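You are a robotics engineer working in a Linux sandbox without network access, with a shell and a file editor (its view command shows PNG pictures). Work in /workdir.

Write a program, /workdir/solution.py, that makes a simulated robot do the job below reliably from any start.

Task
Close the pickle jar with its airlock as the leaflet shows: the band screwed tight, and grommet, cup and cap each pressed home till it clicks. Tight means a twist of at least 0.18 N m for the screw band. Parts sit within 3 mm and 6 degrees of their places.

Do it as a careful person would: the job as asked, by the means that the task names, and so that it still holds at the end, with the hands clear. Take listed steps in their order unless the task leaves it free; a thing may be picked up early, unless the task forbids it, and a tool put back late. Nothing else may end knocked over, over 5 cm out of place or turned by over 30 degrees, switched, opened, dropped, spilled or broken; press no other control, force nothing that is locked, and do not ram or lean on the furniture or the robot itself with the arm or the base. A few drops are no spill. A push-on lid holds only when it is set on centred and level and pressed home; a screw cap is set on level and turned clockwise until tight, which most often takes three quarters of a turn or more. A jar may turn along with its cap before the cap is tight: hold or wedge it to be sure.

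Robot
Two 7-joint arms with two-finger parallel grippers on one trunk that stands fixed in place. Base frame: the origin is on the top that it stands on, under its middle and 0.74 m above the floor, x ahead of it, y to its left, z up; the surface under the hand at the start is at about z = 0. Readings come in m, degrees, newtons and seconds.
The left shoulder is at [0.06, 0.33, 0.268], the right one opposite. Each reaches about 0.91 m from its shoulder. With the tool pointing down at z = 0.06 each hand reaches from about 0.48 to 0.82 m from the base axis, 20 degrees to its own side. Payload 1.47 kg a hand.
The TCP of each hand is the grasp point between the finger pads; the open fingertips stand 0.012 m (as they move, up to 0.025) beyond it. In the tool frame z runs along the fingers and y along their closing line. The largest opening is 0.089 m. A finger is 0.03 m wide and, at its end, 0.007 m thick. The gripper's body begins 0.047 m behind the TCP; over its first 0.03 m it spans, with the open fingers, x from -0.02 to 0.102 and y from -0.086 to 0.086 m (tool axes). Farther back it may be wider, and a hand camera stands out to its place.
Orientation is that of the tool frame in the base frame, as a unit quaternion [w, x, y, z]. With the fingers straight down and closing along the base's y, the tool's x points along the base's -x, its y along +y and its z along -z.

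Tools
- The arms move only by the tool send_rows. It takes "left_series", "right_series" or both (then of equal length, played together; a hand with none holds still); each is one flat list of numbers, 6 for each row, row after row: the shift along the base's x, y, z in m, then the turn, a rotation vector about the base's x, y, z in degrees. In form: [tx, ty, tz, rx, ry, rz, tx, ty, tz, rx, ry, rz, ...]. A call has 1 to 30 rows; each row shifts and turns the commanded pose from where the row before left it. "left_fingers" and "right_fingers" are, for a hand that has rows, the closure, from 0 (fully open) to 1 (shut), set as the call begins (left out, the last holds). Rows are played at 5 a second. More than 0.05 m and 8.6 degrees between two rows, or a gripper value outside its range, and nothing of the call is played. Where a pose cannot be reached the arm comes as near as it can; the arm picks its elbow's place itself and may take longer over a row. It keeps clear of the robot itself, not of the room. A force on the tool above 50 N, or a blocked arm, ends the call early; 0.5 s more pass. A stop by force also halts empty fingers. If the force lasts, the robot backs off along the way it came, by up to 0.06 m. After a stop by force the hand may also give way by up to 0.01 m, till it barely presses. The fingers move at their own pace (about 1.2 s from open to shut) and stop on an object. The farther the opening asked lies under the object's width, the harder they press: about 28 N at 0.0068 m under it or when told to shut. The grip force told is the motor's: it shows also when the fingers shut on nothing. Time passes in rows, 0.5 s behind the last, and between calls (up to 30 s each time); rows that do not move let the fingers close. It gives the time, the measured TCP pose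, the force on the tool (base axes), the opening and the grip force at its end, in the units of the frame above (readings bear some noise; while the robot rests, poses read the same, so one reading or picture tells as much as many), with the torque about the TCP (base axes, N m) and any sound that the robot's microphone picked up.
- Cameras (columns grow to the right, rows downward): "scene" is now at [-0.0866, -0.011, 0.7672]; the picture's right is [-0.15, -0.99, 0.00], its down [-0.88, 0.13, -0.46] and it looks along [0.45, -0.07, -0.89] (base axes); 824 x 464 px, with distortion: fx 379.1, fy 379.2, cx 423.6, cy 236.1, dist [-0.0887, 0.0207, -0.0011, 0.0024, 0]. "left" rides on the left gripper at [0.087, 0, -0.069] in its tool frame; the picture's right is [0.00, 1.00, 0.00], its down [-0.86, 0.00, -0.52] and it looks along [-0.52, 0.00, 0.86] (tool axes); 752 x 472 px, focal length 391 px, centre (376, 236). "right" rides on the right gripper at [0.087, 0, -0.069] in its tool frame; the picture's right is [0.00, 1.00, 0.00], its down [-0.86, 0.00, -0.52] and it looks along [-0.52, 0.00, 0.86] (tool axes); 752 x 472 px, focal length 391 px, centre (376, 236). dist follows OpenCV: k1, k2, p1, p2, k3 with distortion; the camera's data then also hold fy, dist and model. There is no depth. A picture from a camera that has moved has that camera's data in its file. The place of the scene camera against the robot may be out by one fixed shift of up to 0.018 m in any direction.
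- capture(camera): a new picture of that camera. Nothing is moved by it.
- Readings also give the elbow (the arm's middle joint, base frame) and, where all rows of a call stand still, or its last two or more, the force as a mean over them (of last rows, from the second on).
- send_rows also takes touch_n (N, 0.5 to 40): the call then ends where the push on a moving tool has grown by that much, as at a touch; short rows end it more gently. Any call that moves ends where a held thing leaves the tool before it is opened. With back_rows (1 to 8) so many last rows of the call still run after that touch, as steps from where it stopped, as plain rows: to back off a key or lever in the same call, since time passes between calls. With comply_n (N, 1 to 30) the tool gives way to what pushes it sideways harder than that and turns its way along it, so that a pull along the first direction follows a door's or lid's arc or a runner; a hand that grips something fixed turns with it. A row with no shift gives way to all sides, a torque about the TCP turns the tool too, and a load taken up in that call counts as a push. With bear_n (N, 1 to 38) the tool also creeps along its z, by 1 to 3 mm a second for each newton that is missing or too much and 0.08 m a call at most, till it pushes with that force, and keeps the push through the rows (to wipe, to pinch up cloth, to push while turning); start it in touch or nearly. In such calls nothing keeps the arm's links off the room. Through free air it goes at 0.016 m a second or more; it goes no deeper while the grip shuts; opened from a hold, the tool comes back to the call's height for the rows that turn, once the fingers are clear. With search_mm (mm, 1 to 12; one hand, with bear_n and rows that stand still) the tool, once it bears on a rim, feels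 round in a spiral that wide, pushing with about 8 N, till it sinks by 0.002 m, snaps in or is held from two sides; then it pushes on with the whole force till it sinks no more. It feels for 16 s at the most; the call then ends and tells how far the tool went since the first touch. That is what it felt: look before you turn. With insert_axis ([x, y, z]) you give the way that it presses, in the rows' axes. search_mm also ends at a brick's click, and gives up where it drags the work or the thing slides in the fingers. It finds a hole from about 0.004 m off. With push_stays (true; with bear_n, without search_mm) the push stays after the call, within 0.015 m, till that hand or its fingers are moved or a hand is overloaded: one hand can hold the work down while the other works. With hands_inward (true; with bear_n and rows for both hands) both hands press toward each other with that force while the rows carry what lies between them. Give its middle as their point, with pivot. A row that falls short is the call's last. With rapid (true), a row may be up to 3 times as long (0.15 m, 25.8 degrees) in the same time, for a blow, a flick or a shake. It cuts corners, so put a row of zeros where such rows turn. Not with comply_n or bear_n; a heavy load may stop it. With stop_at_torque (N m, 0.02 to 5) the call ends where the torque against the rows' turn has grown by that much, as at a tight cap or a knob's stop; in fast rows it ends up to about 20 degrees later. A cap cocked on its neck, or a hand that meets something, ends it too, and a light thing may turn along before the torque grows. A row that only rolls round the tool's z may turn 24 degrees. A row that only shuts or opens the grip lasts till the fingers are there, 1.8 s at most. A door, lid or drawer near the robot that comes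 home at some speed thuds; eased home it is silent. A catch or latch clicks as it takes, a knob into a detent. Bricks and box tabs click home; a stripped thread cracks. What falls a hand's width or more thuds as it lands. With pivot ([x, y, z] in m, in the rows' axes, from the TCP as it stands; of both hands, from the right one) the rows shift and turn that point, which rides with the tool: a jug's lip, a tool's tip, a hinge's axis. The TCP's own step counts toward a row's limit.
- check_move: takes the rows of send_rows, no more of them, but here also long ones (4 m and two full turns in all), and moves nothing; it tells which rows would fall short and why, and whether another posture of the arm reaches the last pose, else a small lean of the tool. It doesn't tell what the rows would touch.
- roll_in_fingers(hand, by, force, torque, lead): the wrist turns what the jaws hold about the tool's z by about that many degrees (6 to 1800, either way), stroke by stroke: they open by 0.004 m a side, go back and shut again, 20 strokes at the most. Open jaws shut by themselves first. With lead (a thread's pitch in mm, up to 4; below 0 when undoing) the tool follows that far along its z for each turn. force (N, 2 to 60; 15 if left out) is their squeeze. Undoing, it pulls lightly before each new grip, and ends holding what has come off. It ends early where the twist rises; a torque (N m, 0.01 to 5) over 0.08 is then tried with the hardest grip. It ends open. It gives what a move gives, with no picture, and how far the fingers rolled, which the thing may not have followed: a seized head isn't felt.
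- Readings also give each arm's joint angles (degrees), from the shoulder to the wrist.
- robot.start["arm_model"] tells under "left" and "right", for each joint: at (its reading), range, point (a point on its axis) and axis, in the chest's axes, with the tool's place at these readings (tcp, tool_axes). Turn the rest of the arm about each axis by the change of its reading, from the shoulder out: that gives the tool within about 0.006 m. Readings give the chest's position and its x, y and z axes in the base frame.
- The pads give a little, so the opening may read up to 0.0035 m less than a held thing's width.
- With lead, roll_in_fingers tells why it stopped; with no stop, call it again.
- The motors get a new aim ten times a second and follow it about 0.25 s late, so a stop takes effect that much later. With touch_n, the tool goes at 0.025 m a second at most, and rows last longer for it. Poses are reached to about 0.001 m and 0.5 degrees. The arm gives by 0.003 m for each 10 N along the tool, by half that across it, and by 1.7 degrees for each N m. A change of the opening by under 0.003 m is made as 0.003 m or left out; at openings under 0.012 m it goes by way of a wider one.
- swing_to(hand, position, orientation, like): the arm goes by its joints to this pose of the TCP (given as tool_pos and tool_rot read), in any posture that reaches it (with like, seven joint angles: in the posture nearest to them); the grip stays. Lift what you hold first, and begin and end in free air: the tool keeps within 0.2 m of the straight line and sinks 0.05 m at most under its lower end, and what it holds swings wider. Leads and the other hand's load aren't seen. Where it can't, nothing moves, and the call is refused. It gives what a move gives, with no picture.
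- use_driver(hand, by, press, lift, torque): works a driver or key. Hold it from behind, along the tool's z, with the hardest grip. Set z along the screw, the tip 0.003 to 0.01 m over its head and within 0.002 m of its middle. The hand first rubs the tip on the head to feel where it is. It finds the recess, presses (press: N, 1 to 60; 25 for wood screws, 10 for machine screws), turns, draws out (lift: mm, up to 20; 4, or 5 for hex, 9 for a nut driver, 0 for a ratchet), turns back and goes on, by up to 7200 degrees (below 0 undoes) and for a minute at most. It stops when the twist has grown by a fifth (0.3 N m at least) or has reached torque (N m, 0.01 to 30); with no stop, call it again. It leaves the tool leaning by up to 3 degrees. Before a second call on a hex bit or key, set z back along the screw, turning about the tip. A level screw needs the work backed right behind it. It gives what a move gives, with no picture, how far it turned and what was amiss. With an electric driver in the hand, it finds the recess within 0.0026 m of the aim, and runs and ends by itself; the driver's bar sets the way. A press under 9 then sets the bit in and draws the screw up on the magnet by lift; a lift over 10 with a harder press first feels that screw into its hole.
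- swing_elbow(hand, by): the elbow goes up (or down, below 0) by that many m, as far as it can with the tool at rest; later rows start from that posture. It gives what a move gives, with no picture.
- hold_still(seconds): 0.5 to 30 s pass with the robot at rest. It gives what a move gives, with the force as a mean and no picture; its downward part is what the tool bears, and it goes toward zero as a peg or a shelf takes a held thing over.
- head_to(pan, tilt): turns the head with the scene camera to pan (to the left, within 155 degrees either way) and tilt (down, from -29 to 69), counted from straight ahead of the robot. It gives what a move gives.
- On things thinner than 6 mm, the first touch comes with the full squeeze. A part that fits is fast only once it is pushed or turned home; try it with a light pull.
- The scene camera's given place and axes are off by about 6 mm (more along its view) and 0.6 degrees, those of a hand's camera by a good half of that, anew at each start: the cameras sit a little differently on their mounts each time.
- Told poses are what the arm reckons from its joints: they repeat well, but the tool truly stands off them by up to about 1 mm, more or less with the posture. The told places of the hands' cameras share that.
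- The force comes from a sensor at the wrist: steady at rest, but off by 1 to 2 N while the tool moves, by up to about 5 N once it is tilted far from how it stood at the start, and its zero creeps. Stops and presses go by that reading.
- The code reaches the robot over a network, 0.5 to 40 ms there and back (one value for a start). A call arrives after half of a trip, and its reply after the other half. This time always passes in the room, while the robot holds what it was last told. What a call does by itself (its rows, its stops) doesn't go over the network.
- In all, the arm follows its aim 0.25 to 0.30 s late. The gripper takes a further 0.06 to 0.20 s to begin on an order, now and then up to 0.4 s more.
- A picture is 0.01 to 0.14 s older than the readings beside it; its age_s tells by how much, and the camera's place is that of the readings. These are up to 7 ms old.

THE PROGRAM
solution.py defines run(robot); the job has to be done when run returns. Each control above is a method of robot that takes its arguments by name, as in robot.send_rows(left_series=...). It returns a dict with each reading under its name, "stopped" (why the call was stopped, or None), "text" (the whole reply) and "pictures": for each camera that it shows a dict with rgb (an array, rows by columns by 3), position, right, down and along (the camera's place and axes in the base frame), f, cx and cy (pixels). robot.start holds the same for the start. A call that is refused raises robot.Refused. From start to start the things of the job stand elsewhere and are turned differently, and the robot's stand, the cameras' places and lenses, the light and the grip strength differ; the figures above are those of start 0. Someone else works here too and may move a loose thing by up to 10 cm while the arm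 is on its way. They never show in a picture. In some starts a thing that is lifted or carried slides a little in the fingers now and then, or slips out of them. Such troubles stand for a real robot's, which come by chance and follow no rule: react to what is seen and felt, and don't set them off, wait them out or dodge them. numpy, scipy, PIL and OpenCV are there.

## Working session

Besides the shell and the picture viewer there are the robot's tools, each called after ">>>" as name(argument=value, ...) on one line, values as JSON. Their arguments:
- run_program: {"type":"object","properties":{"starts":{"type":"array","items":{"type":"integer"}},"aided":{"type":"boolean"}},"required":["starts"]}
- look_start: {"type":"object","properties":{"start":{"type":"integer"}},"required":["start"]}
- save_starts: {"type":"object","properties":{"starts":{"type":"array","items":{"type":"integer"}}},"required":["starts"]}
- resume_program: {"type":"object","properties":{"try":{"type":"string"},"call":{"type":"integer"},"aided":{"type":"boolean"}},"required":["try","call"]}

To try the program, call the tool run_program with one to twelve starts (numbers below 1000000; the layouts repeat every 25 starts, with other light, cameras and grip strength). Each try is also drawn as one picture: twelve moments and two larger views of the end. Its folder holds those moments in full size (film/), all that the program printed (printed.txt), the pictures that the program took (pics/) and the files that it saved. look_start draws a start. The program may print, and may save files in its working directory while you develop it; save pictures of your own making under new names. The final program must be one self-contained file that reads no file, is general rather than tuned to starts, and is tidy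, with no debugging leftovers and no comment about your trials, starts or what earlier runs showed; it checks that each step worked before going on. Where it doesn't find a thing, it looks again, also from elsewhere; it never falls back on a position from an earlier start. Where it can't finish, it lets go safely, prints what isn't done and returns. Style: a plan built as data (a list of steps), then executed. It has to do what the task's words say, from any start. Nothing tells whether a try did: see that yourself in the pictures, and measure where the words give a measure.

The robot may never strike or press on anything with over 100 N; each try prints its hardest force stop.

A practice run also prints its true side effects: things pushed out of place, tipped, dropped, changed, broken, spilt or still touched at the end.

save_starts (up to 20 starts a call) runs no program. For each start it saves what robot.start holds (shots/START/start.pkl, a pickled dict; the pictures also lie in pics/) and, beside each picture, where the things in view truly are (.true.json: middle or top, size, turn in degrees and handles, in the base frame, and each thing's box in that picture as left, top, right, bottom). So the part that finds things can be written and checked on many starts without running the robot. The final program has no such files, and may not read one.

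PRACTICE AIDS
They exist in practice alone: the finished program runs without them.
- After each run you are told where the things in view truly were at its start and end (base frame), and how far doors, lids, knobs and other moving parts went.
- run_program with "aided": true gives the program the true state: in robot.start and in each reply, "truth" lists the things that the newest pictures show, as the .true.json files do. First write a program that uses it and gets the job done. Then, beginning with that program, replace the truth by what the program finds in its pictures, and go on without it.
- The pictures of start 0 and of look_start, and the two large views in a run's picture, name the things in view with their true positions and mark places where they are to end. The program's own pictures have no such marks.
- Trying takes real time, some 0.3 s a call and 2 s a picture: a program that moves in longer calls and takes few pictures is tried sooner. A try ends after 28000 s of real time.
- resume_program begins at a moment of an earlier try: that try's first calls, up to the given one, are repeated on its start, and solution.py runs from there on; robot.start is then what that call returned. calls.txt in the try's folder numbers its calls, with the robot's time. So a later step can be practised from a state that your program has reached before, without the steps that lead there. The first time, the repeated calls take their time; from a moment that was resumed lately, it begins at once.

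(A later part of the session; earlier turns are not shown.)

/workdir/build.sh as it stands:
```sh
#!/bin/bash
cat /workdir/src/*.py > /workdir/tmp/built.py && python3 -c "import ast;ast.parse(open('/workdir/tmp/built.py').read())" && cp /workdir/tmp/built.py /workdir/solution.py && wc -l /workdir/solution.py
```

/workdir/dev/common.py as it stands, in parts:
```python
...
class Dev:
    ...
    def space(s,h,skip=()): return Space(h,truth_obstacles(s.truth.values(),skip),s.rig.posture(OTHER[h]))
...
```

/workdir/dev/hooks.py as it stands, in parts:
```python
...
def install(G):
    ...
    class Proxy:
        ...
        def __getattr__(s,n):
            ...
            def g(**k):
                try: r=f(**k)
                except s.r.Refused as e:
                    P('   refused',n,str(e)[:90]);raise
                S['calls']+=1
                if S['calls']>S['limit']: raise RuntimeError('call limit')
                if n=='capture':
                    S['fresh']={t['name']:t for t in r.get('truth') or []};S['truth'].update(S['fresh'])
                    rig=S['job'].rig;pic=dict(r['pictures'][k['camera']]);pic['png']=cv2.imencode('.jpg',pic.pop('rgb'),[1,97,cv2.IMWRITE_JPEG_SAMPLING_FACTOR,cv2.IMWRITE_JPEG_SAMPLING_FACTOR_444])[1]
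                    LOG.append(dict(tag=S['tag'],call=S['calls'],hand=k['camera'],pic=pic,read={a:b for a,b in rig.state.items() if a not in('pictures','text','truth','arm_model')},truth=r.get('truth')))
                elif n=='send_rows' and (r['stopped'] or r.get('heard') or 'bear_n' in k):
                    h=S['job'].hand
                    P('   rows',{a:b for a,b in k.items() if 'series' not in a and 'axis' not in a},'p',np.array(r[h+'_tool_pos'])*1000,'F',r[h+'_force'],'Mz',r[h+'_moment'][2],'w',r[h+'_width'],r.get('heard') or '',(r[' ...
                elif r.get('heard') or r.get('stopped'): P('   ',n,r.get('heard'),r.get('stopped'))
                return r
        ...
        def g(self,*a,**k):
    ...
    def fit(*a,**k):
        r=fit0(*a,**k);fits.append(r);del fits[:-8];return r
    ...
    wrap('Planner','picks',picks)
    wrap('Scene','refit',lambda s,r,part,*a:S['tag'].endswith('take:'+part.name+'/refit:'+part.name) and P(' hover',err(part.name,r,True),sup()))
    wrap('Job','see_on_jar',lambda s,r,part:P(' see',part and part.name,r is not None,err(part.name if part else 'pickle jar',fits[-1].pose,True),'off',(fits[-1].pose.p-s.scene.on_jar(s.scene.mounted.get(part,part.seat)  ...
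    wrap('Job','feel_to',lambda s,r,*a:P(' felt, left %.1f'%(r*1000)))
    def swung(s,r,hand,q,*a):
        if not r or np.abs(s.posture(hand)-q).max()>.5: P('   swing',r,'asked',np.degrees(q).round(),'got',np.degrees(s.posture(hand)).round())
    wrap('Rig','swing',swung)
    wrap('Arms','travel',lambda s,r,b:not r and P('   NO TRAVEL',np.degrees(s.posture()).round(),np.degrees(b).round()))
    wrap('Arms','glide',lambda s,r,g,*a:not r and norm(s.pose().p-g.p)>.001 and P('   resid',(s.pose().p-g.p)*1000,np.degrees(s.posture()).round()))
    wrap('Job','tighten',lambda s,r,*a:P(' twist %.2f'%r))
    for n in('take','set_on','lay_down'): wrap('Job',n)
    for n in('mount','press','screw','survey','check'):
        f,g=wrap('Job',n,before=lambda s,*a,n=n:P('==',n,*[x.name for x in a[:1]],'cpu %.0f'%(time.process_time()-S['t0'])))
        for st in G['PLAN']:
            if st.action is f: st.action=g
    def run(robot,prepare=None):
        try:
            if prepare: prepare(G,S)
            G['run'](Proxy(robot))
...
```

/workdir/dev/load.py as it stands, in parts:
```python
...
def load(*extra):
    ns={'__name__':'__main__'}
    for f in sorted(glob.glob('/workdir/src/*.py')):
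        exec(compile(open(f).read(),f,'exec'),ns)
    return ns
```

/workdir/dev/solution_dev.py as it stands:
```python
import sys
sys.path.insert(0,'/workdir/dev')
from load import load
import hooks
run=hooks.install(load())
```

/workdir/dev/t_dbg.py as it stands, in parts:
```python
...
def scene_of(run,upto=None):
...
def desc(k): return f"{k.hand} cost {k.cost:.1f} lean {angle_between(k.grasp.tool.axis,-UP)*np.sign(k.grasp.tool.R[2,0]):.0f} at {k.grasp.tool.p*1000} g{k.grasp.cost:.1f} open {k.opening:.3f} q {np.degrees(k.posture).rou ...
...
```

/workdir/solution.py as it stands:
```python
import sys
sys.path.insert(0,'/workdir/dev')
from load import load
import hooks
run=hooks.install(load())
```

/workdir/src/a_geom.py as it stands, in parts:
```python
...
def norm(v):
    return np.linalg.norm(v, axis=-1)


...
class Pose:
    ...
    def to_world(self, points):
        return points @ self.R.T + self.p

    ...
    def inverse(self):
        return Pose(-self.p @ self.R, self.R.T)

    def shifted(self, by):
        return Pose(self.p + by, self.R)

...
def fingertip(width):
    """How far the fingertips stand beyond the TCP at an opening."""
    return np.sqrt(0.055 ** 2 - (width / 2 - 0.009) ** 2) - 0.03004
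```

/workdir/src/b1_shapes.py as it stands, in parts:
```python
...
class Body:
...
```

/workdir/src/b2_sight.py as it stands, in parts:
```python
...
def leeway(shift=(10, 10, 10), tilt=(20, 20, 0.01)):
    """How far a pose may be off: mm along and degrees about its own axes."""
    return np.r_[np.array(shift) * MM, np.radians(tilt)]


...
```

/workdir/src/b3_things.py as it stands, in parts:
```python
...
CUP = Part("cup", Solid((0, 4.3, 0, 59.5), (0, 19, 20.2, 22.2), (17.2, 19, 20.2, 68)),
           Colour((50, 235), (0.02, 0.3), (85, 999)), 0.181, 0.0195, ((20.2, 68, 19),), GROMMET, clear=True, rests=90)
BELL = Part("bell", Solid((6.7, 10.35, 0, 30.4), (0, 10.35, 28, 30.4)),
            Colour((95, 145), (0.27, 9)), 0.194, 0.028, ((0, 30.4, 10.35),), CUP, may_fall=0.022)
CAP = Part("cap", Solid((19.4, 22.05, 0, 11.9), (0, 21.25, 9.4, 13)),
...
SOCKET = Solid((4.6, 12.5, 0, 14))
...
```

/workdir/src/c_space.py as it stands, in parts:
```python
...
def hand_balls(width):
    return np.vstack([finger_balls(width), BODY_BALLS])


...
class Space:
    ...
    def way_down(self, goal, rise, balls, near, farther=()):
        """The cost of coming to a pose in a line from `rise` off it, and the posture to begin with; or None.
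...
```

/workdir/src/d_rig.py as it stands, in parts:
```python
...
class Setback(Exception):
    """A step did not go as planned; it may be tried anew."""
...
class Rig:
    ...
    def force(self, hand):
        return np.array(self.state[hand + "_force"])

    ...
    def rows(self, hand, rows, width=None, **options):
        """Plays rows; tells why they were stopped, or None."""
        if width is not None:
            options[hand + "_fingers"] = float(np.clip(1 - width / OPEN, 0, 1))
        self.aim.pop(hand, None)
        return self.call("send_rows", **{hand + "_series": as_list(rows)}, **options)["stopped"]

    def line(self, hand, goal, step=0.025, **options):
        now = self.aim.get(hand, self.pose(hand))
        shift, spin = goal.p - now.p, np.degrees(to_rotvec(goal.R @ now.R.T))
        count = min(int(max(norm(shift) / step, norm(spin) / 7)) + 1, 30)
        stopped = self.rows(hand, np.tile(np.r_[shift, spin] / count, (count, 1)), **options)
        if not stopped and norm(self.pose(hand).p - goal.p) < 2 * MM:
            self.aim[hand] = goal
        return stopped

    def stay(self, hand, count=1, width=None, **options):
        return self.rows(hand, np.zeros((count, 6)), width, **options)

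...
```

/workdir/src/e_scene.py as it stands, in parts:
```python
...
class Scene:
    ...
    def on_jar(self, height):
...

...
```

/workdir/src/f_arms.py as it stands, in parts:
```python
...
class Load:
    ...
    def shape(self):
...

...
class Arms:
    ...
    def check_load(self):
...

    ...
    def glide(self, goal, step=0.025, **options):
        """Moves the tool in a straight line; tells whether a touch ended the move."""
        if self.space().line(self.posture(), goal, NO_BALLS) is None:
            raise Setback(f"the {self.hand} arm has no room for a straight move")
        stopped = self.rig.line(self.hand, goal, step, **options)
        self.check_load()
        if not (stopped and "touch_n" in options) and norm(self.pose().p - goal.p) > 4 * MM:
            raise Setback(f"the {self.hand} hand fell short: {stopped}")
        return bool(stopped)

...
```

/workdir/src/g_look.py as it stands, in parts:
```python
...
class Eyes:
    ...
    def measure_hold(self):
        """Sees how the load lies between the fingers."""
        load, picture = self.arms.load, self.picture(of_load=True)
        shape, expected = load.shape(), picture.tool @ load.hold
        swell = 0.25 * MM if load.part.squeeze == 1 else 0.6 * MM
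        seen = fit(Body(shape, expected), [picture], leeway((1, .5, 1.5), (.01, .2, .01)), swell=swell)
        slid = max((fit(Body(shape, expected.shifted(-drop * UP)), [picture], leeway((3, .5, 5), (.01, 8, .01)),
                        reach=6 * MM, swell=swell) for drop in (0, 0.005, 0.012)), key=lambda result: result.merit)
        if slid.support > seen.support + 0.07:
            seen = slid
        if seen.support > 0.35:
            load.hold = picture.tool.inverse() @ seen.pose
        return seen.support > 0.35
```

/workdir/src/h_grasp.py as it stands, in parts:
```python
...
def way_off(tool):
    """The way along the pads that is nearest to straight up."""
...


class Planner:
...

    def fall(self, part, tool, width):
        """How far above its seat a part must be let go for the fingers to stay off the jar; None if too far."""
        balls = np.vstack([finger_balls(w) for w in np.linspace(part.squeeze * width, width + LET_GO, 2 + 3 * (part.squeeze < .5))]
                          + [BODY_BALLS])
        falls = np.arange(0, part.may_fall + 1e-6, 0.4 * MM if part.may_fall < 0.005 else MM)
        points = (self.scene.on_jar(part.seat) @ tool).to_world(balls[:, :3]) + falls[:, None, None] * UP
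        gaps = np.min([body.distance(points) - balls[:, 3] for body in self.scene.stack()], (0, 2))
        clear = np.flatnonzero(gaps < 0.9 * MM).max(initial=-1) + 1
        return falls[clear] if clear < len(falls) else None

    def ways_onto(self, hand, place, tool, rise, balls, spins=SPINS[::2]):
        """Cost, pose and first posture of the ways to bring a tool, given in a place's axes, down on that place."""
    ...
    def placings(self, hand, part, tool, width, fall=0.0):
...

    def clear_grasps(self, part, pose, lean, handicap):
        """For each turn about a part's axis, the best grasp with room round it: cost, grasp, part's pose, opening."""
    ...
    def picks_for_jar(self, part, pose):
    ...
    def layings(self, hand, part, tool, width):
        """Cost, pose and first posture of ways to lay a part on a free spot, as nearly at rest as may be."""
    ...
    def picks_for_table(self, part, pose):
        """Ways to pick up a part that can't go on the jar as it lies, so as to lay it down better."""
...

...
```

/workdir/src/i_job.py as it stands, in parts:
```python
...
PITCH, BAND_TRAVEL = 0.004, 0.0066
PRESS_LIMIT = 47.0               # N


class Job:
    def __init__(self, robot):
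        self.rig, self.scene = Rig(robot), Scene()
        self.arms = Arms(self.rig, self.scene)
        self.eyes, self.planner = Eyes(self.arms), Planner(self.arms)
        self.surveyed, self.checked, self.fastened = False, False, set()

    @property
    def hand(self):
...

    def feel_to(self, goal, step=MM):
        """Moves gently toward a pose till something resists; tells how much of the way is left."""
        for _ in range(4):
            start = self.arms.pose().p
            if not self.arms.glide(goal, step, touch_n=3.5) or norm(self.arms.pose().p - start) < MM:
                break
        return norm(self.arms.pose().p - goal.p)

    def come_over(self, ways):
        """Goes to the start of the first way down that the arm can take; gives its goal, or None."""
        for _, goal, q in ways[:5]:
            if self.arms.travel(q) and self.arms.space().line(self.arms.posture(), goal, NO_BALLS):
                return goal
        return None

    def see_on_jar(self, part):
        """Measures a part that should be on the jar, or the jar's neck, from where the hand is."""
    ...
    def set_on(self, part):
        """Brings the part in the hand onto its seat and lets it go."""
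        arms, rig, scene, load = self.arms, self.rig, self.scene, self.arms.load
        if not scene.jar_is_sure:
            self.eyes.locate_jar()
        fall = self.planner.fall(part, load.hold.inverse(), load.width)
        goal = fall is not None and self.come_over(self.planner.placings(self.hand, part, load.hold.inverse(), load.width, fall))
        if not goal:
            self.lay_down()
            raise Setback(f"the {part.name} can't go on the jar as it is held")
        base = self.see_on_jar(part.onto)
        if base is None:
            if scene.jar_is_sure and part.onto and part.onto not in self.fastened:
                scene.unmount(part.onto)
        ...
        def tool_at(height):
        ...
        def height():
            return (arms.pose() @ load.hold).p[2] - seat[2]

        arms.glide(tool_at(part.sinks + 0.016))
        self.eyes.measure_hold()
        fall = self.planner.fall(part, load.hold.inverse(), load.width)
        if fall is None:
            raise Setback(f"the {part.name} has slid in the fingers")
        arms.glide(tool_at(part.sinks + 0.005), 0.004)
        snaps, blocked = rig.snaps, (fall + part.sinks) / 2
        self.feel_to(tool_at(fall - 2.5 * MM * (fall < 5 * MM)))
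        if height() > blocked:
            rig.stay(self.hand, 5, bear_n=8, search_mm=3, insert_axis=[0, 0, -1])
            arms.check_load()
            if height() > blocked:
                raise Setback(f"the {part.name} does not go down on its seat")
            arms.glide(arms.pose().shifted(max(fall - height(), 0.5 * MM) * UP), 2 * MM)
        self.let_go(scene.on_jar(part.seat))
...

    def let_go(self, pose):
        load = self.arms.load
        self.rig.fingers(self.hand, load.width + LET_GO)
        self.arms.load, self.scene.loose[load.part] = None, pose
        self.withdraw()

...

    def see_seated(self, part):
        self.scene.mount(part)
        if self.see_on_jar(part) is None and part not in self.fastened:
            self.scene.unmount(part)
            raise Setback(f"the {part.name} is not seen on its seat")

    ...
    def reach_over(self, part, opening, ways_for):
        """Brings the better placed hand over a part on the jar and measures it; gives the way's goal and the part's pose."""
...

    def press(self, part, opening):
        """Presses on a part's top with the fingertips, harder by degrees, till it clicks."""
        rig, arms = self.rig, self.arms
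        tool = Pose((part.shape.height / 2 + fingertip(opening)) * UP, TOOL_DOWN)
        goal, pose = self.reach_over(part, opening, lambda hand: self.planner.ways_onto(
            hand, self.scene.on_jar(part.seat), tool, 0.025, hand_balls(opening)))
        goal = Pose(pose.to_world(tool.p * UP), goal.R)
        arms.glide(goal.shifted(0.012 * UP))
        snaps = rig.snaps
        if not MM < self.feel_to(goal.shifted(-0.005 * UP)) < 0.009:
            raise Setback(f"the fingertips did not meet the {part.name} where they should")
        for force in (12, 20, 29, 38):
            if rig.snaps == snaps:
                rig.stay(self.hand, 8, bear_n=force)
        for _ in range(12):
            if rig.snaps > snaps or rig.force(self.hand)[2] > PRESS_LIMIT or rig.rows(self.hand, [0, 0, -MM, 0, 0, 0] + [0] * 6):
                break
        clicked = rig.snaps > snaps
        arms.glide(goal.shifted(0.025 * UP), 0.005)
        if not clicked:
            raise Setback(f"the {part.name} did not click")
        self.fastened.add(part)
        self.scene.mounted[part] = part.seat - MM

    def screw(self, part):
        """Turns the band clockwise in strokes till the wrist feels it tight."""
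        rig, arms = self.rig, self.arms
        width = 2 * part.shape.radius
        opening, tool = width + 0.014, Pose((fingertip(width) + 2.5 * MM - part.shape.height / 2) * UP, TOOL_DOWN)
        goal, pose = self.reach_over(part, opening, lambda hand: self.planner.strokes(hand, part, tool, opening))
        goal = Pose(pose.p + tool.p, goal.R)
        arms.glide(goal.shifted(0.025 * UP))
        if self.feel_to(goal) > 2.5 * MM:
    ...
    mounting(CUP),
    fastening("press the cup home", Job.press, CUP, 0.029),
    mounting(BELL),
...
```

```bash
cd /workdir; cat > dev/sub.py <<'E'
def sub(f,a,b,n=1):
    f='/workdir/'+f;s=open(f).read();assert a in s,(f,a);assert n==0 or s.count(a)==n,(f,a,s.count(a));open(f,'w').write(s.replace(a,b))
def between(f,a,b,new):
    f='/workdir/'+f;s=open(f).read();i=s.index(a);j=s.index(b,i) if b else len(s);open(f,'w').write(s[:i]+new+s[j:])
E
cd dev; python3 - <<'E'
from sub import *
sub('src/d_rig.py','''        now = self.aim.get(hand, self.pose(hand))
''','''        known, now = hand in self.aim, self.aim.get(hand, self.pose(hand))
''')
sub('src/d_rig.py',"if not stopped and norm(self.pose(hand).p - goal.p) < 2 * MM:","if known and not stopped and norm(self.pose(hand).p - goal.p) < 1.3 * MM:")
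sub('src/f_arms.py','''        stopped = self.rig.line(self.hand, goal, step, **options)
        self.check_load()
''','''        for _ in range(2):
            stopped = self.rig.line(self.hand, goal, step, **options)
            self.check_load()
            if stopped or norm(self.pose().p - goal.p) < 1.3 * MM:
                break
''')
sub('src/g_look.py','''        swell = 0.25 * MM if load.part.squeeze == 1 else 0.6 * MM
        seen = fit(Body(shape, expected), [picture], leeway((1, .5, 1.5), (.01, .2, .01)), swell=swell)''','''        swell = 0.8 * MM
        seen = fit(Body(shape, expected), [picture], leeway((.5, .5, .8), (.01, .2, .01)), swell=swell)''')
sub('src/h_grasp.py','''    def fall(self, part, tool, width):''','''    def fall(self, part, tool, width, grace=0.0):''')
sub('src/h_grasp.py','np.arange(0, part.may_fall + 1e-6,','np.arange(0, part.may_fall + grace + 1e-6,')
sub('src/i_job.py','self.planner.fall(part, load.hold.inverse(), load.width)','self.planner.fall(part, load.hold.inverse(), load.width, GRACE)',2)
between('src/i_job.py','    def feel_to(','    def come_over','''    def feel_to(self, goal, step=MM, force=3.5):
        """Moves gently toward a pose till something resists; tells how much of the way is left."""
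        for _ in range(4):
            left = norm(self.arms.pose().p - goal.p)
            if not self.arms.glide(goal, step, touch_n=force) or left - norm(self.arms.pose().p - goal.p) < 0.7 * MM:
                break
        return norm(self.arms.pose().p - goal.p)

''')
between('src/i_job.py','        snaps, blocked = rig.snaps','    def let_go','''        self.snaps_before[part], blocked = rig.snaps, (fall + part.sinks) / 2
        home = tool_at(fall - 2.5 * MM * (fall < 5 * MM))
        self.feel_to(home)
        if fall + 2 * MM < height() < part.sinks - 1.5 * MM:
            self.feel_to(home, force=9)
        if height() > blocked:
            rig.stay(self.hand, 5, bear_n=8, search_mm=3, insert_axis=[0, 0, -1])
            arms.check_load()
            if height() > blocked:
                raise Setback(f"the {part.name} does not go down on its seat")
            arms.glide(arms.pose().shifted(max(fall - height(), 0.5 * MM) * UP), 2 * MM)
        self.let_go(scene.on_jar(part.seat))

''')
sub('src/i_job.py','''        if self.see_on_jar(part) is None and part not in self.fastened:''','''        if self.see_on_jar(part) is None and not self.has_clicked(part):''')
sub('src/i_job.py','''    def see_seated(''','''    def has_clicked(self, part):
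        return self.rig.snaps > self.snaps_before.setdefault(part, self.rig.snaps)

    def see_seated(''')
sub('src/i_job.py','''        self.surveyed, self.checked, self.fastened = False, False, set()
''','''        self.surveyed, self.checked, self.fastened = False, False, set()
        self.snaps_before = {}   # how many clicks had been heard when each part was set on
''')
between('src/i_job.py','    def press(','    def screw','''    def press(self, part, opening):
        """Presses on a part's top with the fingertips till it clicks."""
        if not self.has_clicked(part):
            tool = Pose((part.shape.height / 2 + fingertip(opening)) * UP, TOOL_DOWN)
            goal, pose = self.reach_over(part, opening, lambda hand: self.planner.ways_onto(
                hand, self.scene.on_jar(part.seat), tool, 0.025, hand_balls(opening)))
            goal = Pose(pose.to_world(tool.p * UP), goal.R)
            self.arms.glide(goal.shifted(0.012 * UP))
            if not MM < self.feel_to(goal.shifted(-0.005 * UP)) < 0.009:
                raise Setback(f"the fingertips did not meet the {part.name} where they should")
            self.bear_down(part)
            self.arms.glide(goal.shifted(0.025 * UP), 0.005)
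        if not self.has_clicked(part):
            raise Setback(f"the {part.name} did not click")
        self.fastened.add(part)
        self.scene.mounted[part] = part.seat - MM

    def bear_down(self, part):
        """Pushes harder by degrees, giving way sideways so that the push stays straight, till a click is heard."""
        unloaded = self.rig.force(self.hand) * [1, 1, 0]
        for push in PUSHES:
            shift = GIVE * (self.rig.force(self.hand) - unloaded - push * UP)
            if self.has_clicked(part) or self.rig.rows(self.hand, [*shift, 0, 0, 0] + [0] * 12):
                break

''')
sub('src/i_job.py','''PRESS_LIMIT = 47.0               # N
''','''PUSHES = (8, 13, 18, 23, 28, 33, 37, 41, 44, 46, 47, 48)   # N
GIVE = np.array([0.12, 0.12, 0.26]) * MM                   # a little less than the arm yields for each newton
GRACE = 1.6 * MM                                           # how much deeper than planned a part may lie in the fingers
''')
sub('dev/hooks.py',"or 'bear_n' in k)","or 'bear_n' in k or 'bear_down' in S['tag'])")
sub('dev/hooks.py',"for n in('take','set_on','lay_down'): wrap","for n in('take','set_on','lay_down','bear_down'): wrap")
sub('dev/hooks.py',"norm(s.pose().p-g.p)>.001 and","norm(s.pose().p-g.p)>.0013 and")
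E
```

```text
(no output)
```

>>> run_program(starts=[0,1,3,4], aided=true)

```text
start 0: the program ran to its end; ended at 672 s after 417 calls; force stops 0; side effects: none; picture: runs/033_start0/film.png
truly, at the start (base frame, m): pickle jar middle [0.244, -0.091, 0.07], turned -93.0 degrees; pickle guard middle [0.195, 0.051, 0.021], turned -165.0 degrees; rubber seal middle [0.224, 0.114, 0.014], turned -84.0 degrees; airlock lid middle [0.216, 0.193, 0.019], turned -84.0 degrees; screw band middle [0.208, 0.275, 0.019], turned -84.0 degrees; rubber grommet middle [0.175, -0.224, 0.019], turned -173.0 degrees; airlock cup middle [0.263, -0.328, 0.019], turned -28.0 degrees; vented cap middle [0.264, -0.434, 0.007], turned 2.0 degrees; airlock leaflet middle [0.494, -0.074, 0.133], turned -104.0 degrees; lid board middle [0.22, 0.153, 0.005], turned -84.0 degrees; airlock board middle [0.182, -0.355, 0.012], turned -90.0 degrees
truly, at the end (base frame, m): pickle jar middle [0.245, -0.092, 0.07], turned -94.0 degrees; airlock lid middle [0.245, -0.092, 0.148], turned -120.0 degrees; screw band middle [0.245, -0.092, 0.139], turned 64.0 degrees; rubber grommet middle [0.245, -0.092, 0.158], turned -175.0 degrees; airlock cup middle [0.245, -0.092, 0.18], turned 103.0 degrees; vented cap middle [0.245, -0.092, 0.211], turned 89.0 degrees
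[190] The band is tight at 0.47 N m.
[316] Setback while trying to press the cup home: the left hand fell short: stopped in row 6 (left hand): the held thing left the tool; the commanded pose i
[416] The jar is closed with its airlock.

start 1: the program ran to its end; ended at 699 s after 431 calls; force stops 0; side effects: none; picture: runs/033_start1/film.png
truly, at the start (base frame, m): pickle jar middle [0.169, 0.104, 0.07], turned 92.0 degrees; pickle guard middle [0.2, 0.262, 0.021], turned 148.0 degrees; rubber seal middle [0.212, 0.354, 0.014], turned -93.0 degrees; airlock lid middle [0.216, 0.434, 0.019], turned -93.0 degrees; floating bell middle [0.182, -0.19, 0.026], turned -90.0 degrees; screw band middle [0.22, 0.516, 0.019], turned -93.0 degrees; rubber grommet middle [0.212, -0.037, 0.019], turned 170.0 degrees; airlock cup middle [0.291, -0.064, 0.019], turned 170.0 degrees; vented cap middle [0.195, -0.32, 0.015], turned 122.0 degrees; airlock leaflet middle [0.515, 0.138, 0.133], turned -78.0 degrees; airlock board middle [0.182, -0.155, 0.012], turned -90.0 degrees; lid board middle [0.214, 0.394, 0.005], turned -93.0 degrees
truly, at the end (base frame, m): pickle jar middle [0.169, 0.104, 0.07], turned 92.0 degrees; airlock lid middle [0.169, 0.104, 0.148], turned 73.0 degrees; floating bell middle [0.17, 0.104, 0.194], turned -63.0 degrees; screw band middle [0.169, 0.104, 0.139], turned -37.0 degrees; rubber grommet middle [0.169, 0.104, 0.158], turned 169.0 degrees; airlock cup middle [0.169, 0.104, 0.18], turned -58.0 degrees; vented cap middle [0.169, 0.104, 0.211], turned 136.0 degrees
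truly, parts that move: vacuum jar lid turns from 0 (shut) to 100 (open) degrees: 0 at the start, 0 to 0 on the way, 0 at the end
[216] The band is tight at 0.45 N m.
[427] The jar is closed with its airlock.

start 3: the program ran to its end; ended at 626 s after 381 calls; force stops 0; side effects: none; picture: runs/033_start3/film.png
truly, at the start (base frame, m): pickle jar middle [0.325, -0.195, 0.07], turned 156.0 degrees; pickle guard middle [0.206, -0.102, 0.021], turned 8.0 degrees; rubber seal middle [0.232, 0.015, 0.014], turned -90.0 degrees; airlock lid middle [0.232, 0.095, 0.019], turned -90.0 degrees; floating bell middle [0.242, -0.481, 0.026], turned -90.0 degrees; screw band middle [0.232, 0.177, 0.019], turned -90.0 degrees; rubber grommet middle [0.297, -0.427, 0.009], turned -37.0 degrees; airlock cup middle [0.272, -0.353, 0.029], turned 40.0 degrees; vented cap middle [0.248, -0.609, 0.015], turned -99.0 degrees; lid board middle [0.232, 0.055, 0.005], turned -90.0 degrees; airlock leaflet middle [0.539, -0.274, 0.133], turned -96.0 degrees
truly, at the end (base frame, m): pickle jar middle [0.325, -0.195, 0.07], turned 156.0 degrees; airlock lid middle [0.326, -0.195, 0.148], turned -115.0 degrees; screw band middle [0.325, -0.195, 0.139], turned 45.0 degrees; airlock cup middle [0.326, -0.195, 0.18], turned -70.0 degrees; vented cap middle [0.326, -0.195, 0.211], turned -3.0 degrees
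[185] The band is tight at 0.41 N m.
[381] The jar is closed with its airlock.

start 4: the program ran to its end; ended at 646 s after 392 calls; force stops 0; side effects: none; picture: runs/033_start4/film.png
truly, at the start (base frame, m): pickle jar middle [0.272, -0.146, 0.07], turned 172.0 degrees; pickle guard middle [0.193, -0.02, 0.019], turned 72.0 degrees; rubber seal middle [0.278, 0.016, 0.014], turned 94.0 degrees; airlock lid middle [0.247, 0.16, 0.019], turned -93.0 degrees; floating bell middle [0.232, -0.44, 0.026], turned -90.0 degrees; screw band middle [0.251, 0.242, 0.019], turned -93.0 degrees; rubber grommet middle [0.342, -0.321, 0.009], turned 173.0 degrees; airlock cup middle [0.311, -0.407, 0.019], turned -122.0 degrees; vented cap middle [0.3, -0.557, 0.007], turned 113.0 degrees; airlock leaflet middle [0.547, -0.079, 0.133], turned -89.0 degrees; lid board middle [0.245, 0.12, 0.005], turned -93.0 degrees
truly, at the end (base frame, m): pickle jar middle [0.273, -0.146, 0.07], turned 172.0 degrees; airlock lid middle [0.273, -0.146, 0.148], turned -116.0 degrees; screw band middle [0.273, -0.146, 0.139], turned 43.0 degrees; airlock cup middle [0.273, -0.146, 0.18], turned 168.0 degrees; vented cap middle [0.273, -0.146, 0.211], turned 179.0 degrees
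[189] The band is tight at 0.45 N m.
[298] Setback while trying to press the cup home: the right hand fell short: stopped in row 5 (right hand): the held thing left the tool; the commanded pose
[392] The jar is closed with its airlock.
```

```bash
cd /workdir; sed -n '/== mount grommet/,$p' runs/033_start0/log.txt | cut -c1-170 | sed 's/(left hand): the force on the tool changed by.*/T/;s/(right hand): the force on the tool changed by.*/T/'; ./build.sh
```

```text
[190|322] == mount grommet cpu 37
[195|327] LOCATE grommet [ 175.1 -224.    18.4] err [ 0.1 -0.  -0.6] tilt 0/0
[195|327]  picks 26 1s left cost 1.4 lean 0 at [ 0.   0.  24.8] w 0.023 open 0.041 q [ 77.  23.   2. 101.  -1.  55. -11.]
[209|355]  hover err [ 0.6  0.1 -0.6] tilt 0/0 sup 0.84 n 103
[211|361]  felt, left 0.2
[214|365]  hold True err [ 0.6  0.3 -0.3] tilt 0/0 in tool [-0.4 -0.1 25.5] sup 0.59 n 115 slid 0.59
[221|372]  see lid True err [ 0.5 -0.5  0.5] tilt 0/0 off [0.1 0.2 0.5] sup 0.78 n 356 tower sup 0.61 n 953
[223|374]  hold True err [0.5 0.6 0. ] tilt 0/0 in tool [-0.3 -0.1 25.6] sup 0.59 n 115 slid 0.60
[225|376]    rows {'touch_n': 3.5} p [245.3 -92.1 189. ] F [0.0, -0.2, -0.1] Mz 0.01 w 0.0227   10 T
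[226|378]    rows {'touch_n': 3.5} p [245.3 -92.1 189. ] F [0.0, -0.2, 0.1] Mz 0.0 w 0.0227  w 3 T
[226|379]  felt, left 6.9
[227|379]    rows {'touch_n': 9} p [245.2 -91.9 188.7] F [-0.1, 0.1, 0.2] Mz 0.0 w 0.0227  w 6 T
[227|381]  felt, left 6.6
[228|381]    rows {'bear_n': 8, 'search_mm': 3} p [244.9 -91.  184.1] F [-0.5, -0.3, 1.7] Mz 0.0 w 0.0227   row 5 (left hand): it sank and bears again, or is held from tw
[235|389]  see grommet True err [0.5 0.4 0.3] tilt 1/0 off [-0.1  0.1  0.3] sup 0.83 n 300 tower sup 0.64 n 944
[235|389] == press grommet cpu 43
[241|395]  see grommet True err [ 0.5  0.5 -0.1] tilt 1/0 off [-0.1  0.1 -0.1] sup 0.83 n 291 tower sup 0.63 n 930
[243|397]    rows {'touch_n': 3.5} p [245.6 -92.4 192.4] F [-0.1, 0.0, 0.8] Mz 0.01 w 0.0   16 T
[244|400]    rows {'touch_n': 3.5} p [245.9 -92.  192.3] F [0.0, -0.1, 0.6] Mz 0.0 w 0.0  w 4 T
[244|402]  felt, left 5.8
[245|402]    rows {} p [246.  -92.4 192.3] F [-0.4, 0.4, 3.6] Mz 0.0 w 0.0  
[246|403]    rows {} p [246.  -92.6 192.2] F [-1.5, 2.8, 7.5] Mz 0.01 w 0.0  
[247|404]    rows {} p [245.8 -92.6 192.1] F [-1.0, 2.7, 11.6] Mz 0.0 w 0.0  
[248|405]    rows {} p [245.9 -92.3 191.3] F [-1.8, 5.7, 16.2] Mz 0.01 w 0.0 snap 
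[250|409] == mount cup cpu 44
[263|430] LOCATE cup [ 263.7 -328.4   19.1] err [ 0.7 -0.4  0.1] tilt 90/90
[263|430]  picks 8 3s left cost 3.7 lean 75 at [19.3  0.  15.7] w 0.038 open 0.056 q [  74.   27.   -2.   98.    1.   34. -135.]
[268|448]  hover err [ 1.6 -0.6 -0. ] tilt 90/90 sup 0.69 n 287
[271|455]  felt, left 0.4
[274|459]  hold True err [ 1.8 -1.1  0.4] tilt 90/90 in tool [-10.3  -0.   22.5] sup 0.59 n 315 slid 0.59
[276|464]    refused swing_to it found no way there; nothing moved
[283|470]  see grommet True err [ 0.8 -0.9 -0.8] tilt 1/0 off [ 0.3 -0.2 -0.8] sup 0.76 n 113 tower sup 0.65 n 355
[285|471]  hold True err [ 1.4 -0.9 -0.8] tilt 1/1 in tool [-10.2  -0.1  22.2] sup 0.54 n 320 slid 0.56
[287|472]    rows {'touch_n': 3.5} p [236.9 -75.4 196.6] F [0.1, 0.0, 1.1] Mz 0.0 w 0.0367   27 T
[289|480]    rows {'touch_n': 3.5} p [237.  -75.1 196.5] F [0.3, -0.1, 1.2] Mz -0.04 w 0.0367  w 3 T
[289|481]  felt, left 2.3
[295|486]  see cup True err [ 0.5 -0.4 -1. ] tilt 0/0 off [-0.   0.1 -0.1] sup 0.64 n 323 tower sup 0.64 n 459
[295|486] == press cup cpu 52
[304|496]  see cup True err [ 0.1 -0.3 -0.2] tilt 0/0 off [-0.1 -0.2  0.7] sup 0.54 n 673 tower sup 0.53 n 883
[306|498]    rows {'touch_n': 3.5} p [245.3 -92.  241. ] F [0.2, 0.0, 0.8] Mz 0.01 w 0.0288   15 T
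[307|501]    rows {'touch_n': 3.5} p [245.5 -91.6 241. ] F [0.0, -0.4, 0.2] Mz 0.0 w 0.0288  w 4 T
[307|502]  felt, left 5.6
[308|502]    rows {} p [245.6 -91.9 240.9] F [0.0, 0.1, 2.8] Mz 0.0 w 0.0288  
[309|504]    rows {} p [245.8 -92.2 240.8] F [-1.3, 1.2, 7.6] Mz 0.01 w 0.0291  
[310|505]    rows {} p [245.6 -92.2 240.8] F [-0.9, 1.8, 10.3] Mz 0.01 w 0.0291  
[311|506]    rows {} p [245.6 -92.4 240.6] F [-1.4, 3.5, 15.1] Mz 0.01 w 0.0297  
[312|507]    rows {} p [245.  -92.4 240.3] F [-3.8, 4.3, 21.3] Mz 0.04 w 0.0308  
[313|509]    rows {} p [244.6 -92.4 239.9] F [-3.8, 5.1, 26.4] Mz 0.04 w 0.0325  
[314|510]    rows {} p [244.8 -92.8 240.3] F [-3.3, 3.2, 28.4] Mz 0.02 w 0.0283  
[315|512]    rows {} p [244.2 -92.2 239.6] F [-3.7, 5.4, 33.5] Mz 0.04 w 0.0272 snap 
[316|513]    rows {} p [244.9 -86.4 242.8] F [0.0, -0.2, -0.2] Mz 0.0 w 0.0291  stopped in row 6 (left hand): the held thing left the tool
[316|515] Setback while trying to press the cup home: the left hand fell short: stopped in row 6 (left hand): the held thing left the tool; the commanded pose is now the 
[317|516] == press cup cpu 53
[317|516] == mount bell cpu 53
[328|534] LOCATE bell [ 182.2 -390.2   25.2] err [ 0.2 -0.2 -0.8] tilt 0/0
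[328|534]  picks 32 8s right cost 3.1 lean -30 at [-4.5  0.  28.9] w 0.021 open 0.039 q [-12. -41.  -1. 157.  -7.  93. -11.]
[332|549]  hover err [ 0.2  0.2 -0.8] tilt 0/0 sup 0.82 n 102
[334|556]  felt, left 0.3
[337|560]  hold True err [0.8 0.2 0.8] tilt 2/0 in tool [10.6 -0.1 26.1] sup 0.71 n 106 slid 0.84
[344|569]  see cup True err [-0.4  0.5  0.3] tilt 0/0 off [-0.   0.   0.3] sup 0.54 n 697 tower sup 0.56 n 709
[347|571]  hold True err [-0.2  1.5  0.2] tilt 0/2 in tool [10.7 -0.1 26. ] sup 0.83 n 107 slid 0.84
[349|575]  felt, left 0.5
[355|580]  see bell True err [-0.   0.  -0.4] tilt 1/0 off [-0.7 -0.4 -0.4] sup 0.67 n 339 tower sup 0.55 n 879
[355|580] == mount cap cpu 65
[362|588] LOCATE cap [ 264.7 -433.9    6.5] err [ 0.7  0.1 -0.5] tilt 0/0
[362|588]  picks 24 1s right cost 1.1 lean 0 at [ 0.   0.  20.1] w 0.044 open 0.062 q [-28. -49.   1. 167.   1.  62. -58.]
[366|596]  hover err [ 0.5 -0.2 -0.4] tilt 0/0 sup 0.62 n 226
[368|603]  felt, left 0.7
[371|607]  hold True err [0.  0.1 0.4] tilt 0/0 in tool [-0.1 -0.1 19.7] sup 0.71 n 243 slid 0.71
[378|617]  see cup True err [-0.   0.5 -0.1] tilt 0/0 off [ 0.1  0.1 -0.1] sup 0.55 n 595 tower sup 0.53 n 911
[381|620]  hold True err [0.3 0.1 0.7] tilt 0/0 in tool [-0.1 -0.1 19.7] sup 0.75 n 244 slid 0.76
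[383|621]    rows {'touch_n': 3.5} p [245.4 -91.2 239.5] F [-0.1, -0.2, 0.1] Mz 0.01 w 0.044   8 T
[384|623]    rows {'touch_n': 3.5} p [245.3 -91.7 232. ] F [-0.1, -0.3, 1.1] Mz 0.01 w 0.044  11 T
[385|626]    rows {'touch_n': 3.5} p [245.4 -91.5 232. ] F [-0.2, -0.2, 1.0] Mz 0.0 w 0.044   3 T
[385|627]  felt, left 2.9
[391|632]  see cap True err [0.2 0.4 0.6] tilt 0/0 off [-0.2  0.   0.6] sup 0.62 n 532 tower sup 0.61 n 881
[391|632] == press cap cpu 69
[398|640]  see cap True err [0.3 0.3 0.4] tilt 0/0 off [-0.2 -0.   0.4] sup 0.67 n 523 tower sup 0.63 n 879
[400|641]    rows {'touch_n': 3.5} p [244.9 -91.7 243.9] F [-0.2, -0.1, 1.0] Mz -0.01 w 0.0123  17 T
[401|645]    rows {'touch_n': 3.5} p [244.9 -91.5 243.9] F [-0.3, -0.3, 1.2] Mz -0.01 w 0.0123   4 T
[401|647]  felt, left 5.1
[402|647]    rows {} p [244.9 -91.4 243.7] F [-1.2, -1.0, 4.3] Mz 0.0 w 0.0123  
[403|648]    rows {} p [245.  -91.2 243.6] F [-2.2, -2.2, 8.3] Mz 0.01 w 0.0123  
[404|649]    rows {} p [245.  -91.3 243.5] F [-2.6, -1.6, 11.1] Mz -0.01 w 0.0123  
[405|650]    rows {} p [245.  -90.9 243.3] F [-2.2, -3.8, 16.4] Mz 0.0 w 0.0129  
[406|651]    rows {} p [245.1 -91.  241.8] F [-3.3, -4.0, 19.7] Mz 0.01 w 0.0129 snap 
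[408|656] == check cpu 71
[412|662] locate_jar jar [245.1 -91.1] sure True err [0.1 0.9] yaw -94.0
[416|672] The jar is closed with its airlock.
2102 /workdir/solution.py
```

>>> run_program(starts=[102])

```text
start 102: the program ran to its end; ended at 645 s after 385 calls; force stops 0; side effects: none; picture: runs/034_start102/film.png
truly, at the start (base frame, m): pickle jar middle [0.227, -0.164, 0.07], turned -104.0 degrees; pickle guard middle [0.265, -0.041, 0.021], turned -19.0 degrees; rubber seal middle [0.232, 0.065, 0.014], turned -90.0 degrees; airlock lid middle [0.232, 0.145, 0.019], turned -90.0 degrees; screw band middle [0.232, 0.227, 0.019], turned -90.0 degrees; rubber grommet middle [0.263, -0.267, 0.019], turned 169.0 degrees; airlock cup middle [0.345, -0.246, 0.019], turned -129.0 degrees; airlock leaflet middle [0.529, -0.116, 0.133], turned -85.0 degrees; airlock board middle [0.232, -0.405, 0.012], turned -90.0 degrees; lid board middle [0.232, 0.105, 0.005], turned -90.0 degrees
truly, at the end (base frame, m): pickle jar middle [0.227, -0.163, 0.07], turned -104.0 degrees; pickle guard middle [0.228, -0.162, 0.127], turned -35.0 degrees; airlock lid middle [0.227, -0.164, 0.148], turned -105.0 degrees; screw band middle [0.227, -0.163, 0.139], turned 67.0 degrees; rubber grommet middle [0.227, -0.164, 0.158], turned 173.0 degrees; airlock cup middle [0.227, -0.164, 0.18], turned 95.0 degrees; vented cap middle [0.227, -0.164, 0.211], turned -73.0 degrees
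Setback while trying to set the seal on: the seal has slipped out of the fingers
The band is tight at 0.52 N m.
Setback while trying to press the cup home: the right hand fell short: stopped in row 5 (right hand): the held thing left the tool; the commanded pose is now the measured one
The jar is closed with its airlock.
```

```bash
cd /workdir/dev; python3 - <<'E'
from sub import *
sub('src/i_job.py','''        self.snaps_before[part], blocked = rig.snaps, (fall + part.sinks) / 2
        home = tool_at(fall - 2.5 * MM * (fall < 5 * MM))
        self.feel_to(home)
        if fall + 2 * MM < height() < part.sinks - 1.5 * MM:
            self.feel_to(home, force=9)
''','''        self.snaps_before[part], blocked = rig.snaps, fall + max((part.sinks - fall) / 2, 1.5 * MM)
        self.feel_to(tool_at(fall - 2.5 * MM * (fall < 6 * MM)))
''')
sub('src/i_job.py','step=MM, force=3.5)','step=MM)')
sub('src/i_job.py','touch_n=force)','touch_n=3.5)')
sub('src/i_job.py','''        unloaded = self.rig.force(self.hand) * [1, 1, 0]
        for push in PUSHES:
            shift = GIVE * (self.rig.force(self.hand) - unloaded - push * UP)
            if self.has_clicked(part) or self.rig.rows(self.hand, [*shift, 0, 0, 0] + [0] * 12):
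                break
''','''        unloaded, shifts = self.rig.force(self.hand) * [1, 1, 0], []
        for push in PUSHES:
            shifts.append(GIVE * (self.rig.force(self.hand) - unloaded - push * UP))
            if self.rig.rows(self.hand, [*shifts[-1], 0, 0, 0] + [0] * 12):
                return
            if self.has_clicked(part):
                break
        self.rig.rows(self.hand, [*(-np.sum(shifts, 0) / 5), 0, 0, 0] * 5)
''')
sub('src/i_job.py','Job.press, CUP, 0.029','Job.press, CUP, 0.022')
sub('src/b3_things.py','CUP, may_fall=0.022','CUP, may_fall=0.025')
E
cat > t7.py <<'E'
from t_dbg import *
for run in ('026_start56','026_start65','025_start43','026_start71'):
    job=scene_of(run,BELL);pose=job.scene.loose[BELL];pl=job.planner
    print(run,pose.p*1000,pose.axis,job.scene.jar.p*1000,[(p.name,(v.p-pose.p)[:2]*1000) for p,v in job.scene.loose.items()],[(b.pose.p-pose.p)[:2]*1000 for b in job.scene.boards if b.shape is SOCKET])
    def handicap(g):
        f=pl.fall(BELL,g.tool,g.width);return None if f is None else 30*f
    for lean in (-120,-105,-90,-75,-60,-45,-30,30,45,60,75,90,105,120):
        c=pl.clear_grasps(BELL,pose,lean,handicap);out=''
        for cost,g,sp,op in sorted(c,key=first)[:1]:
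            tool=sp@g.tool;f=pl.fall(BELL,g.tool,g.width);out=f'cost {cost:.1f} g {g.cost:.1f} fall {f*1000:.0f} n{len(c)}'
            for h in HANDS:
                w=job.arms.space(h).way_down(tool,HOVER*way_off(tool),hand_balls(op),PARKED);p=pl.placings(h,BELL,g.tool,g.width,f)
                out+=f" {h} pick {w and round(w[0],1)} place {p and round(p[0][0],1)}"
        if out: print('  ',lean,out)
E
OMP_NUM_THREADS=1 python3 t7.py
```

```text
026_start56 [ 214.9 -220.7   10.2] [ 0.1  1.  -0. ] [ 286.9 -143.5   -0.1] [('bell', array([0., 0.])), ('cap', array([ -12.8, -326.8]))] [array([  25.8, -135.8])]
026_start65 [ 235.7 -173.6   10.5] [1. 0. 0.] [192.6 101.8  -0. ] [('bell', array([0., 0.])), ('cap', array([  15.7, -109.2]))] [array([-59.6,  76.5])]
   -105 cost 1.3 g 0.7 fall 21 n3 left pick 0.5 place 0.4 right pick 3.2 place 0.8
   -90 cost 0.9 g 0.2 fall 23 n3 left pick 0.4 place 0.4 right pick 0.7 place 0.6
   -75 cost 1.1 g 0.2 fall 24 n1 left pick 0.5 place 0.3 right pick 0.5 place 0.6
   -30 cost 1.6 g 0.5 fall 25 n1 left pick 0.8 place 0.3 right pick 0.7 place 0.4
   75 cost 1.1 g 0.2 fall 24 n1 left pick 0.4 place 0.5 right pick 0.3 place 0.6
   90 cost 0.9 g 0.2 fall 23 n3 left pick 0.4 place 0.5 right pick 0.6 place 0.7
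   105 cost 1.3 g 0.7 fall 21 n3 left pick 0.5 place 0.6 right pick 2.8 place 0.9
025_start43 [ 169.7 -341.4   10.4] [-1.  -0.1  0. ] [ 242.7 -155.2   -0.1] [('bell', array([0., 0.])), ('cap', array([  68.6, -222.6]))] [array([ 62.2, -23. ])]
   -105 cost 1.3 g 0.7 fall 21 n3 left pick None place 1.0 right pick None place 0.4
026_start71 [ 167.  -188.1   10.3] [ 0.8 -0.5 -0. ] [ 276.8 -112.3   -0. ] [('bell', array([0., 0.])), ('cap', array([  78.9, -316.7]))] [array([  58.3, -120.1])]
   -105 cost 1.6 g 0.8 fall 21 n1 left pick 0.8 place 0.8 right pick 3.1 place 0.4
   105 cost 1.6 g 0.8 fall 21 n1 left pick 0.9 place 0.9 right pick 2.6 place 0.6
```

```bash
cd /workdir/dev; cat > t8.py <<'E'
from t_dbg import *
for run,part in (('026_start56',BELL),('025_start43',BELL),('026_start71',BELL),('026_start65',BELL),('025_start39',GROMMET),('025_start39',CUP)):
    job=scene_of(run,GROMMET if part is CUP else part);pose=job.scene.loose[part];pl=job.planner
    print(run,part.name,pose.p*1000,pose.axis,job.scene.jar.p*1000,[(p.name,(v.p-pose.p)*1000,v.axis) for p,v in job.scene.loose.items() if p is not part and norm(v.p-pose.p)<.1])
    t=time.time();r=pl.picks_for_jar(part,pose);print('  jar',len(r),r and desc(r[0]),'%.0fs'%(time.time()-t))
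    t=time.time();r=pl.picks_for_table(part,pose);print('  table',len(r),r and desc(r[0]),'%.0fs'%(time.time()-t))
    if r:
        k=r[0];job.arms.hand=k.hand;t=time.time();del job.scene.loose[part];w=pl.layings(k.hand,part,k.grasp.tool,k.grasp.width)
        if w:
            at_=w[0][1]@k.grasp.tool.inverse();print('  lay',len(w),'%.1f'%w[0][0],at_.p*1000,at_.axis,'%.0fs'%(time.time()-t))
            job.scene.loose[part]=at_;r=pl.picks_for_jar(part,at_);print('  then',r and desc(r[0]))
        else: print('  NO LAY')
E
OMP_NUM_THREADS=1 python3 t8.py
```

```text
026_start56 bell [ 214.9 -220.7   10.2] [ 0.1  1.  -0. ] [ 286.9 -143.5   -0.1] []
  jar 0 [] 22s
  table 10 left cost 8.7 lean -90 at [-22.4   0.   -1.9] g0.0 open 0.039 q [ 83.  23.  -3. 106. -18.  49.  -0.] 2s
  lay 30 0.2 [380.  200.   23.4] [-0.7  0.   0.7] 1s
  then right cost 2.2 lean 0 at [ 0.   0.  28.5] g0.0 open 0.039 q [ 76.  19.  -3. 111. -58.  52. -23.]
025_start43 bell [ 169.7 -341.4   10.4] [-1.  -0.1  0. ] [ 242.7 -155.2   -0.1] []
  jar 0 [] 21s
  table 4 left cost 12.4 lean -105 at [-23.1  -0.    2.3] g0.2 open 0.039 q [ 47.  71.  65.  57. -45.  78.  99.] 1s
  lay 28 0.2 [340.  340.   17.6] [-0.9  0.   0.5] 1s
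  then right cost 3.9 lean -45 at [-11.6   0.   26.7] g0.1 open 0.039 q [ 74.  38.  -4.  77. -11.  50.  87.]
026_start71 bell [ 167.  -188.1   10.3] [ 0.8 -0.5 -0. ] [ 276.8 -112.3   -0. ] []
  jar 4 left cost 7.6 lean -105 at [-24.5   0.   13.9] g0.8 open 0.039 q [  42.   18.   40.  118.  -35.   42. -107.] 16s
  table 16 left cost 6.1 lean 75 at [21.6 -0.  -8.5] g0.2 open 0.039 q [73. 22.  2. 98. 10. 72. 39.] 2s
  lay 37 0.4 [460.  220.   22.8] [-0.6 -0.4  0.7] 1s
  then left cost 2.2 lean 0 at [ 0.   0.  28.5] g0.0 open 0.039 q [ 22. -22.   9. 158. -65.  39. -38.]
026_start65 bell [ 235.7 -173.6   10.5] [1. 0. 0.] [192.6 101.8  -0. ] []
  jar 18 left cost 4.9 lean -75 at [-20.2   0.   20.5] g0.2 open 0.039 q [  56.   22.    9.   99.   11.   66. -120.] 12s
  table 20 left cost 4.5 lean 60 at [21.   0.  14.5] g0.2 open 0.039 q [55. 28.  4. 91. 24. 78. 51.] 1s
  lay 12 0.5 [ 380.  -260.    16.2] [0. 0. 1.] 0s
  then left cost 1.3 lean 0 at [ 0.   0.  28.5] g0.0 open 0.039 q [61. 45.  2. 60. -1. 75.  2.]
025_start39 grommet [ 299.5 -312.5    8.8] [-0.9  0.1  0.4] [ 238.4 -165.3   -0. ] [('cup', array([-32.7, -24. ,  10. ]), array([-0.4, -0.9,  0. ]))]
  jar 0 [] 1s
  table 6 left cost 5.6 lean 60 at [24.9  0.   4.1] g1.2 open 0.033 q [  68.   32.    1.   88.   -1.   45. -110.] 1s
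  lay 39 0.4 [400.  260.   16.1] [-0.4 -0.2  0.9] 1s
  then right cost 1.5 lean 0 at [ 0.   0.  24.8] g0.3 open 0.041 q [ 80.  28. -18. 100. -18.  30.  34.]
025_start39 cup [ 266.8 -336.4   18.9] [-0.4 -0.9  0. ] [ 238.4 -165.3   -0. ] [('grommet', array([ 32.7,  24. , -10. ]), array([-0.9,  0.1,  0.4]))]
  jar 10 right cost 3.9 lean -45 at [-13.1   0.   17. ] g0.1 open 0.056 q [ -59.  -42.    6.  168.   41.   85. -138.] 4s
  table 4 right cost 3.6 lean -45 at [-13.1   0.   17. ] g0.1 open 0.056 q [ -59.  -42.    6.  168.   41.   85. -138.] 1s
  lay 21 0.4 [400. 260.  20.] [-0.5 -0.9  0. ] 0s
  then right cost 3.3 lean -45 at [-13.1   0.   35. ] g0.1 open 0.056 q [ 60.  21.   0. 123.   1.  -9.  -1.]
```

```bash
cd /workdir; cp dev/solution_dev.py solution.py
```

```text
(no output)
```

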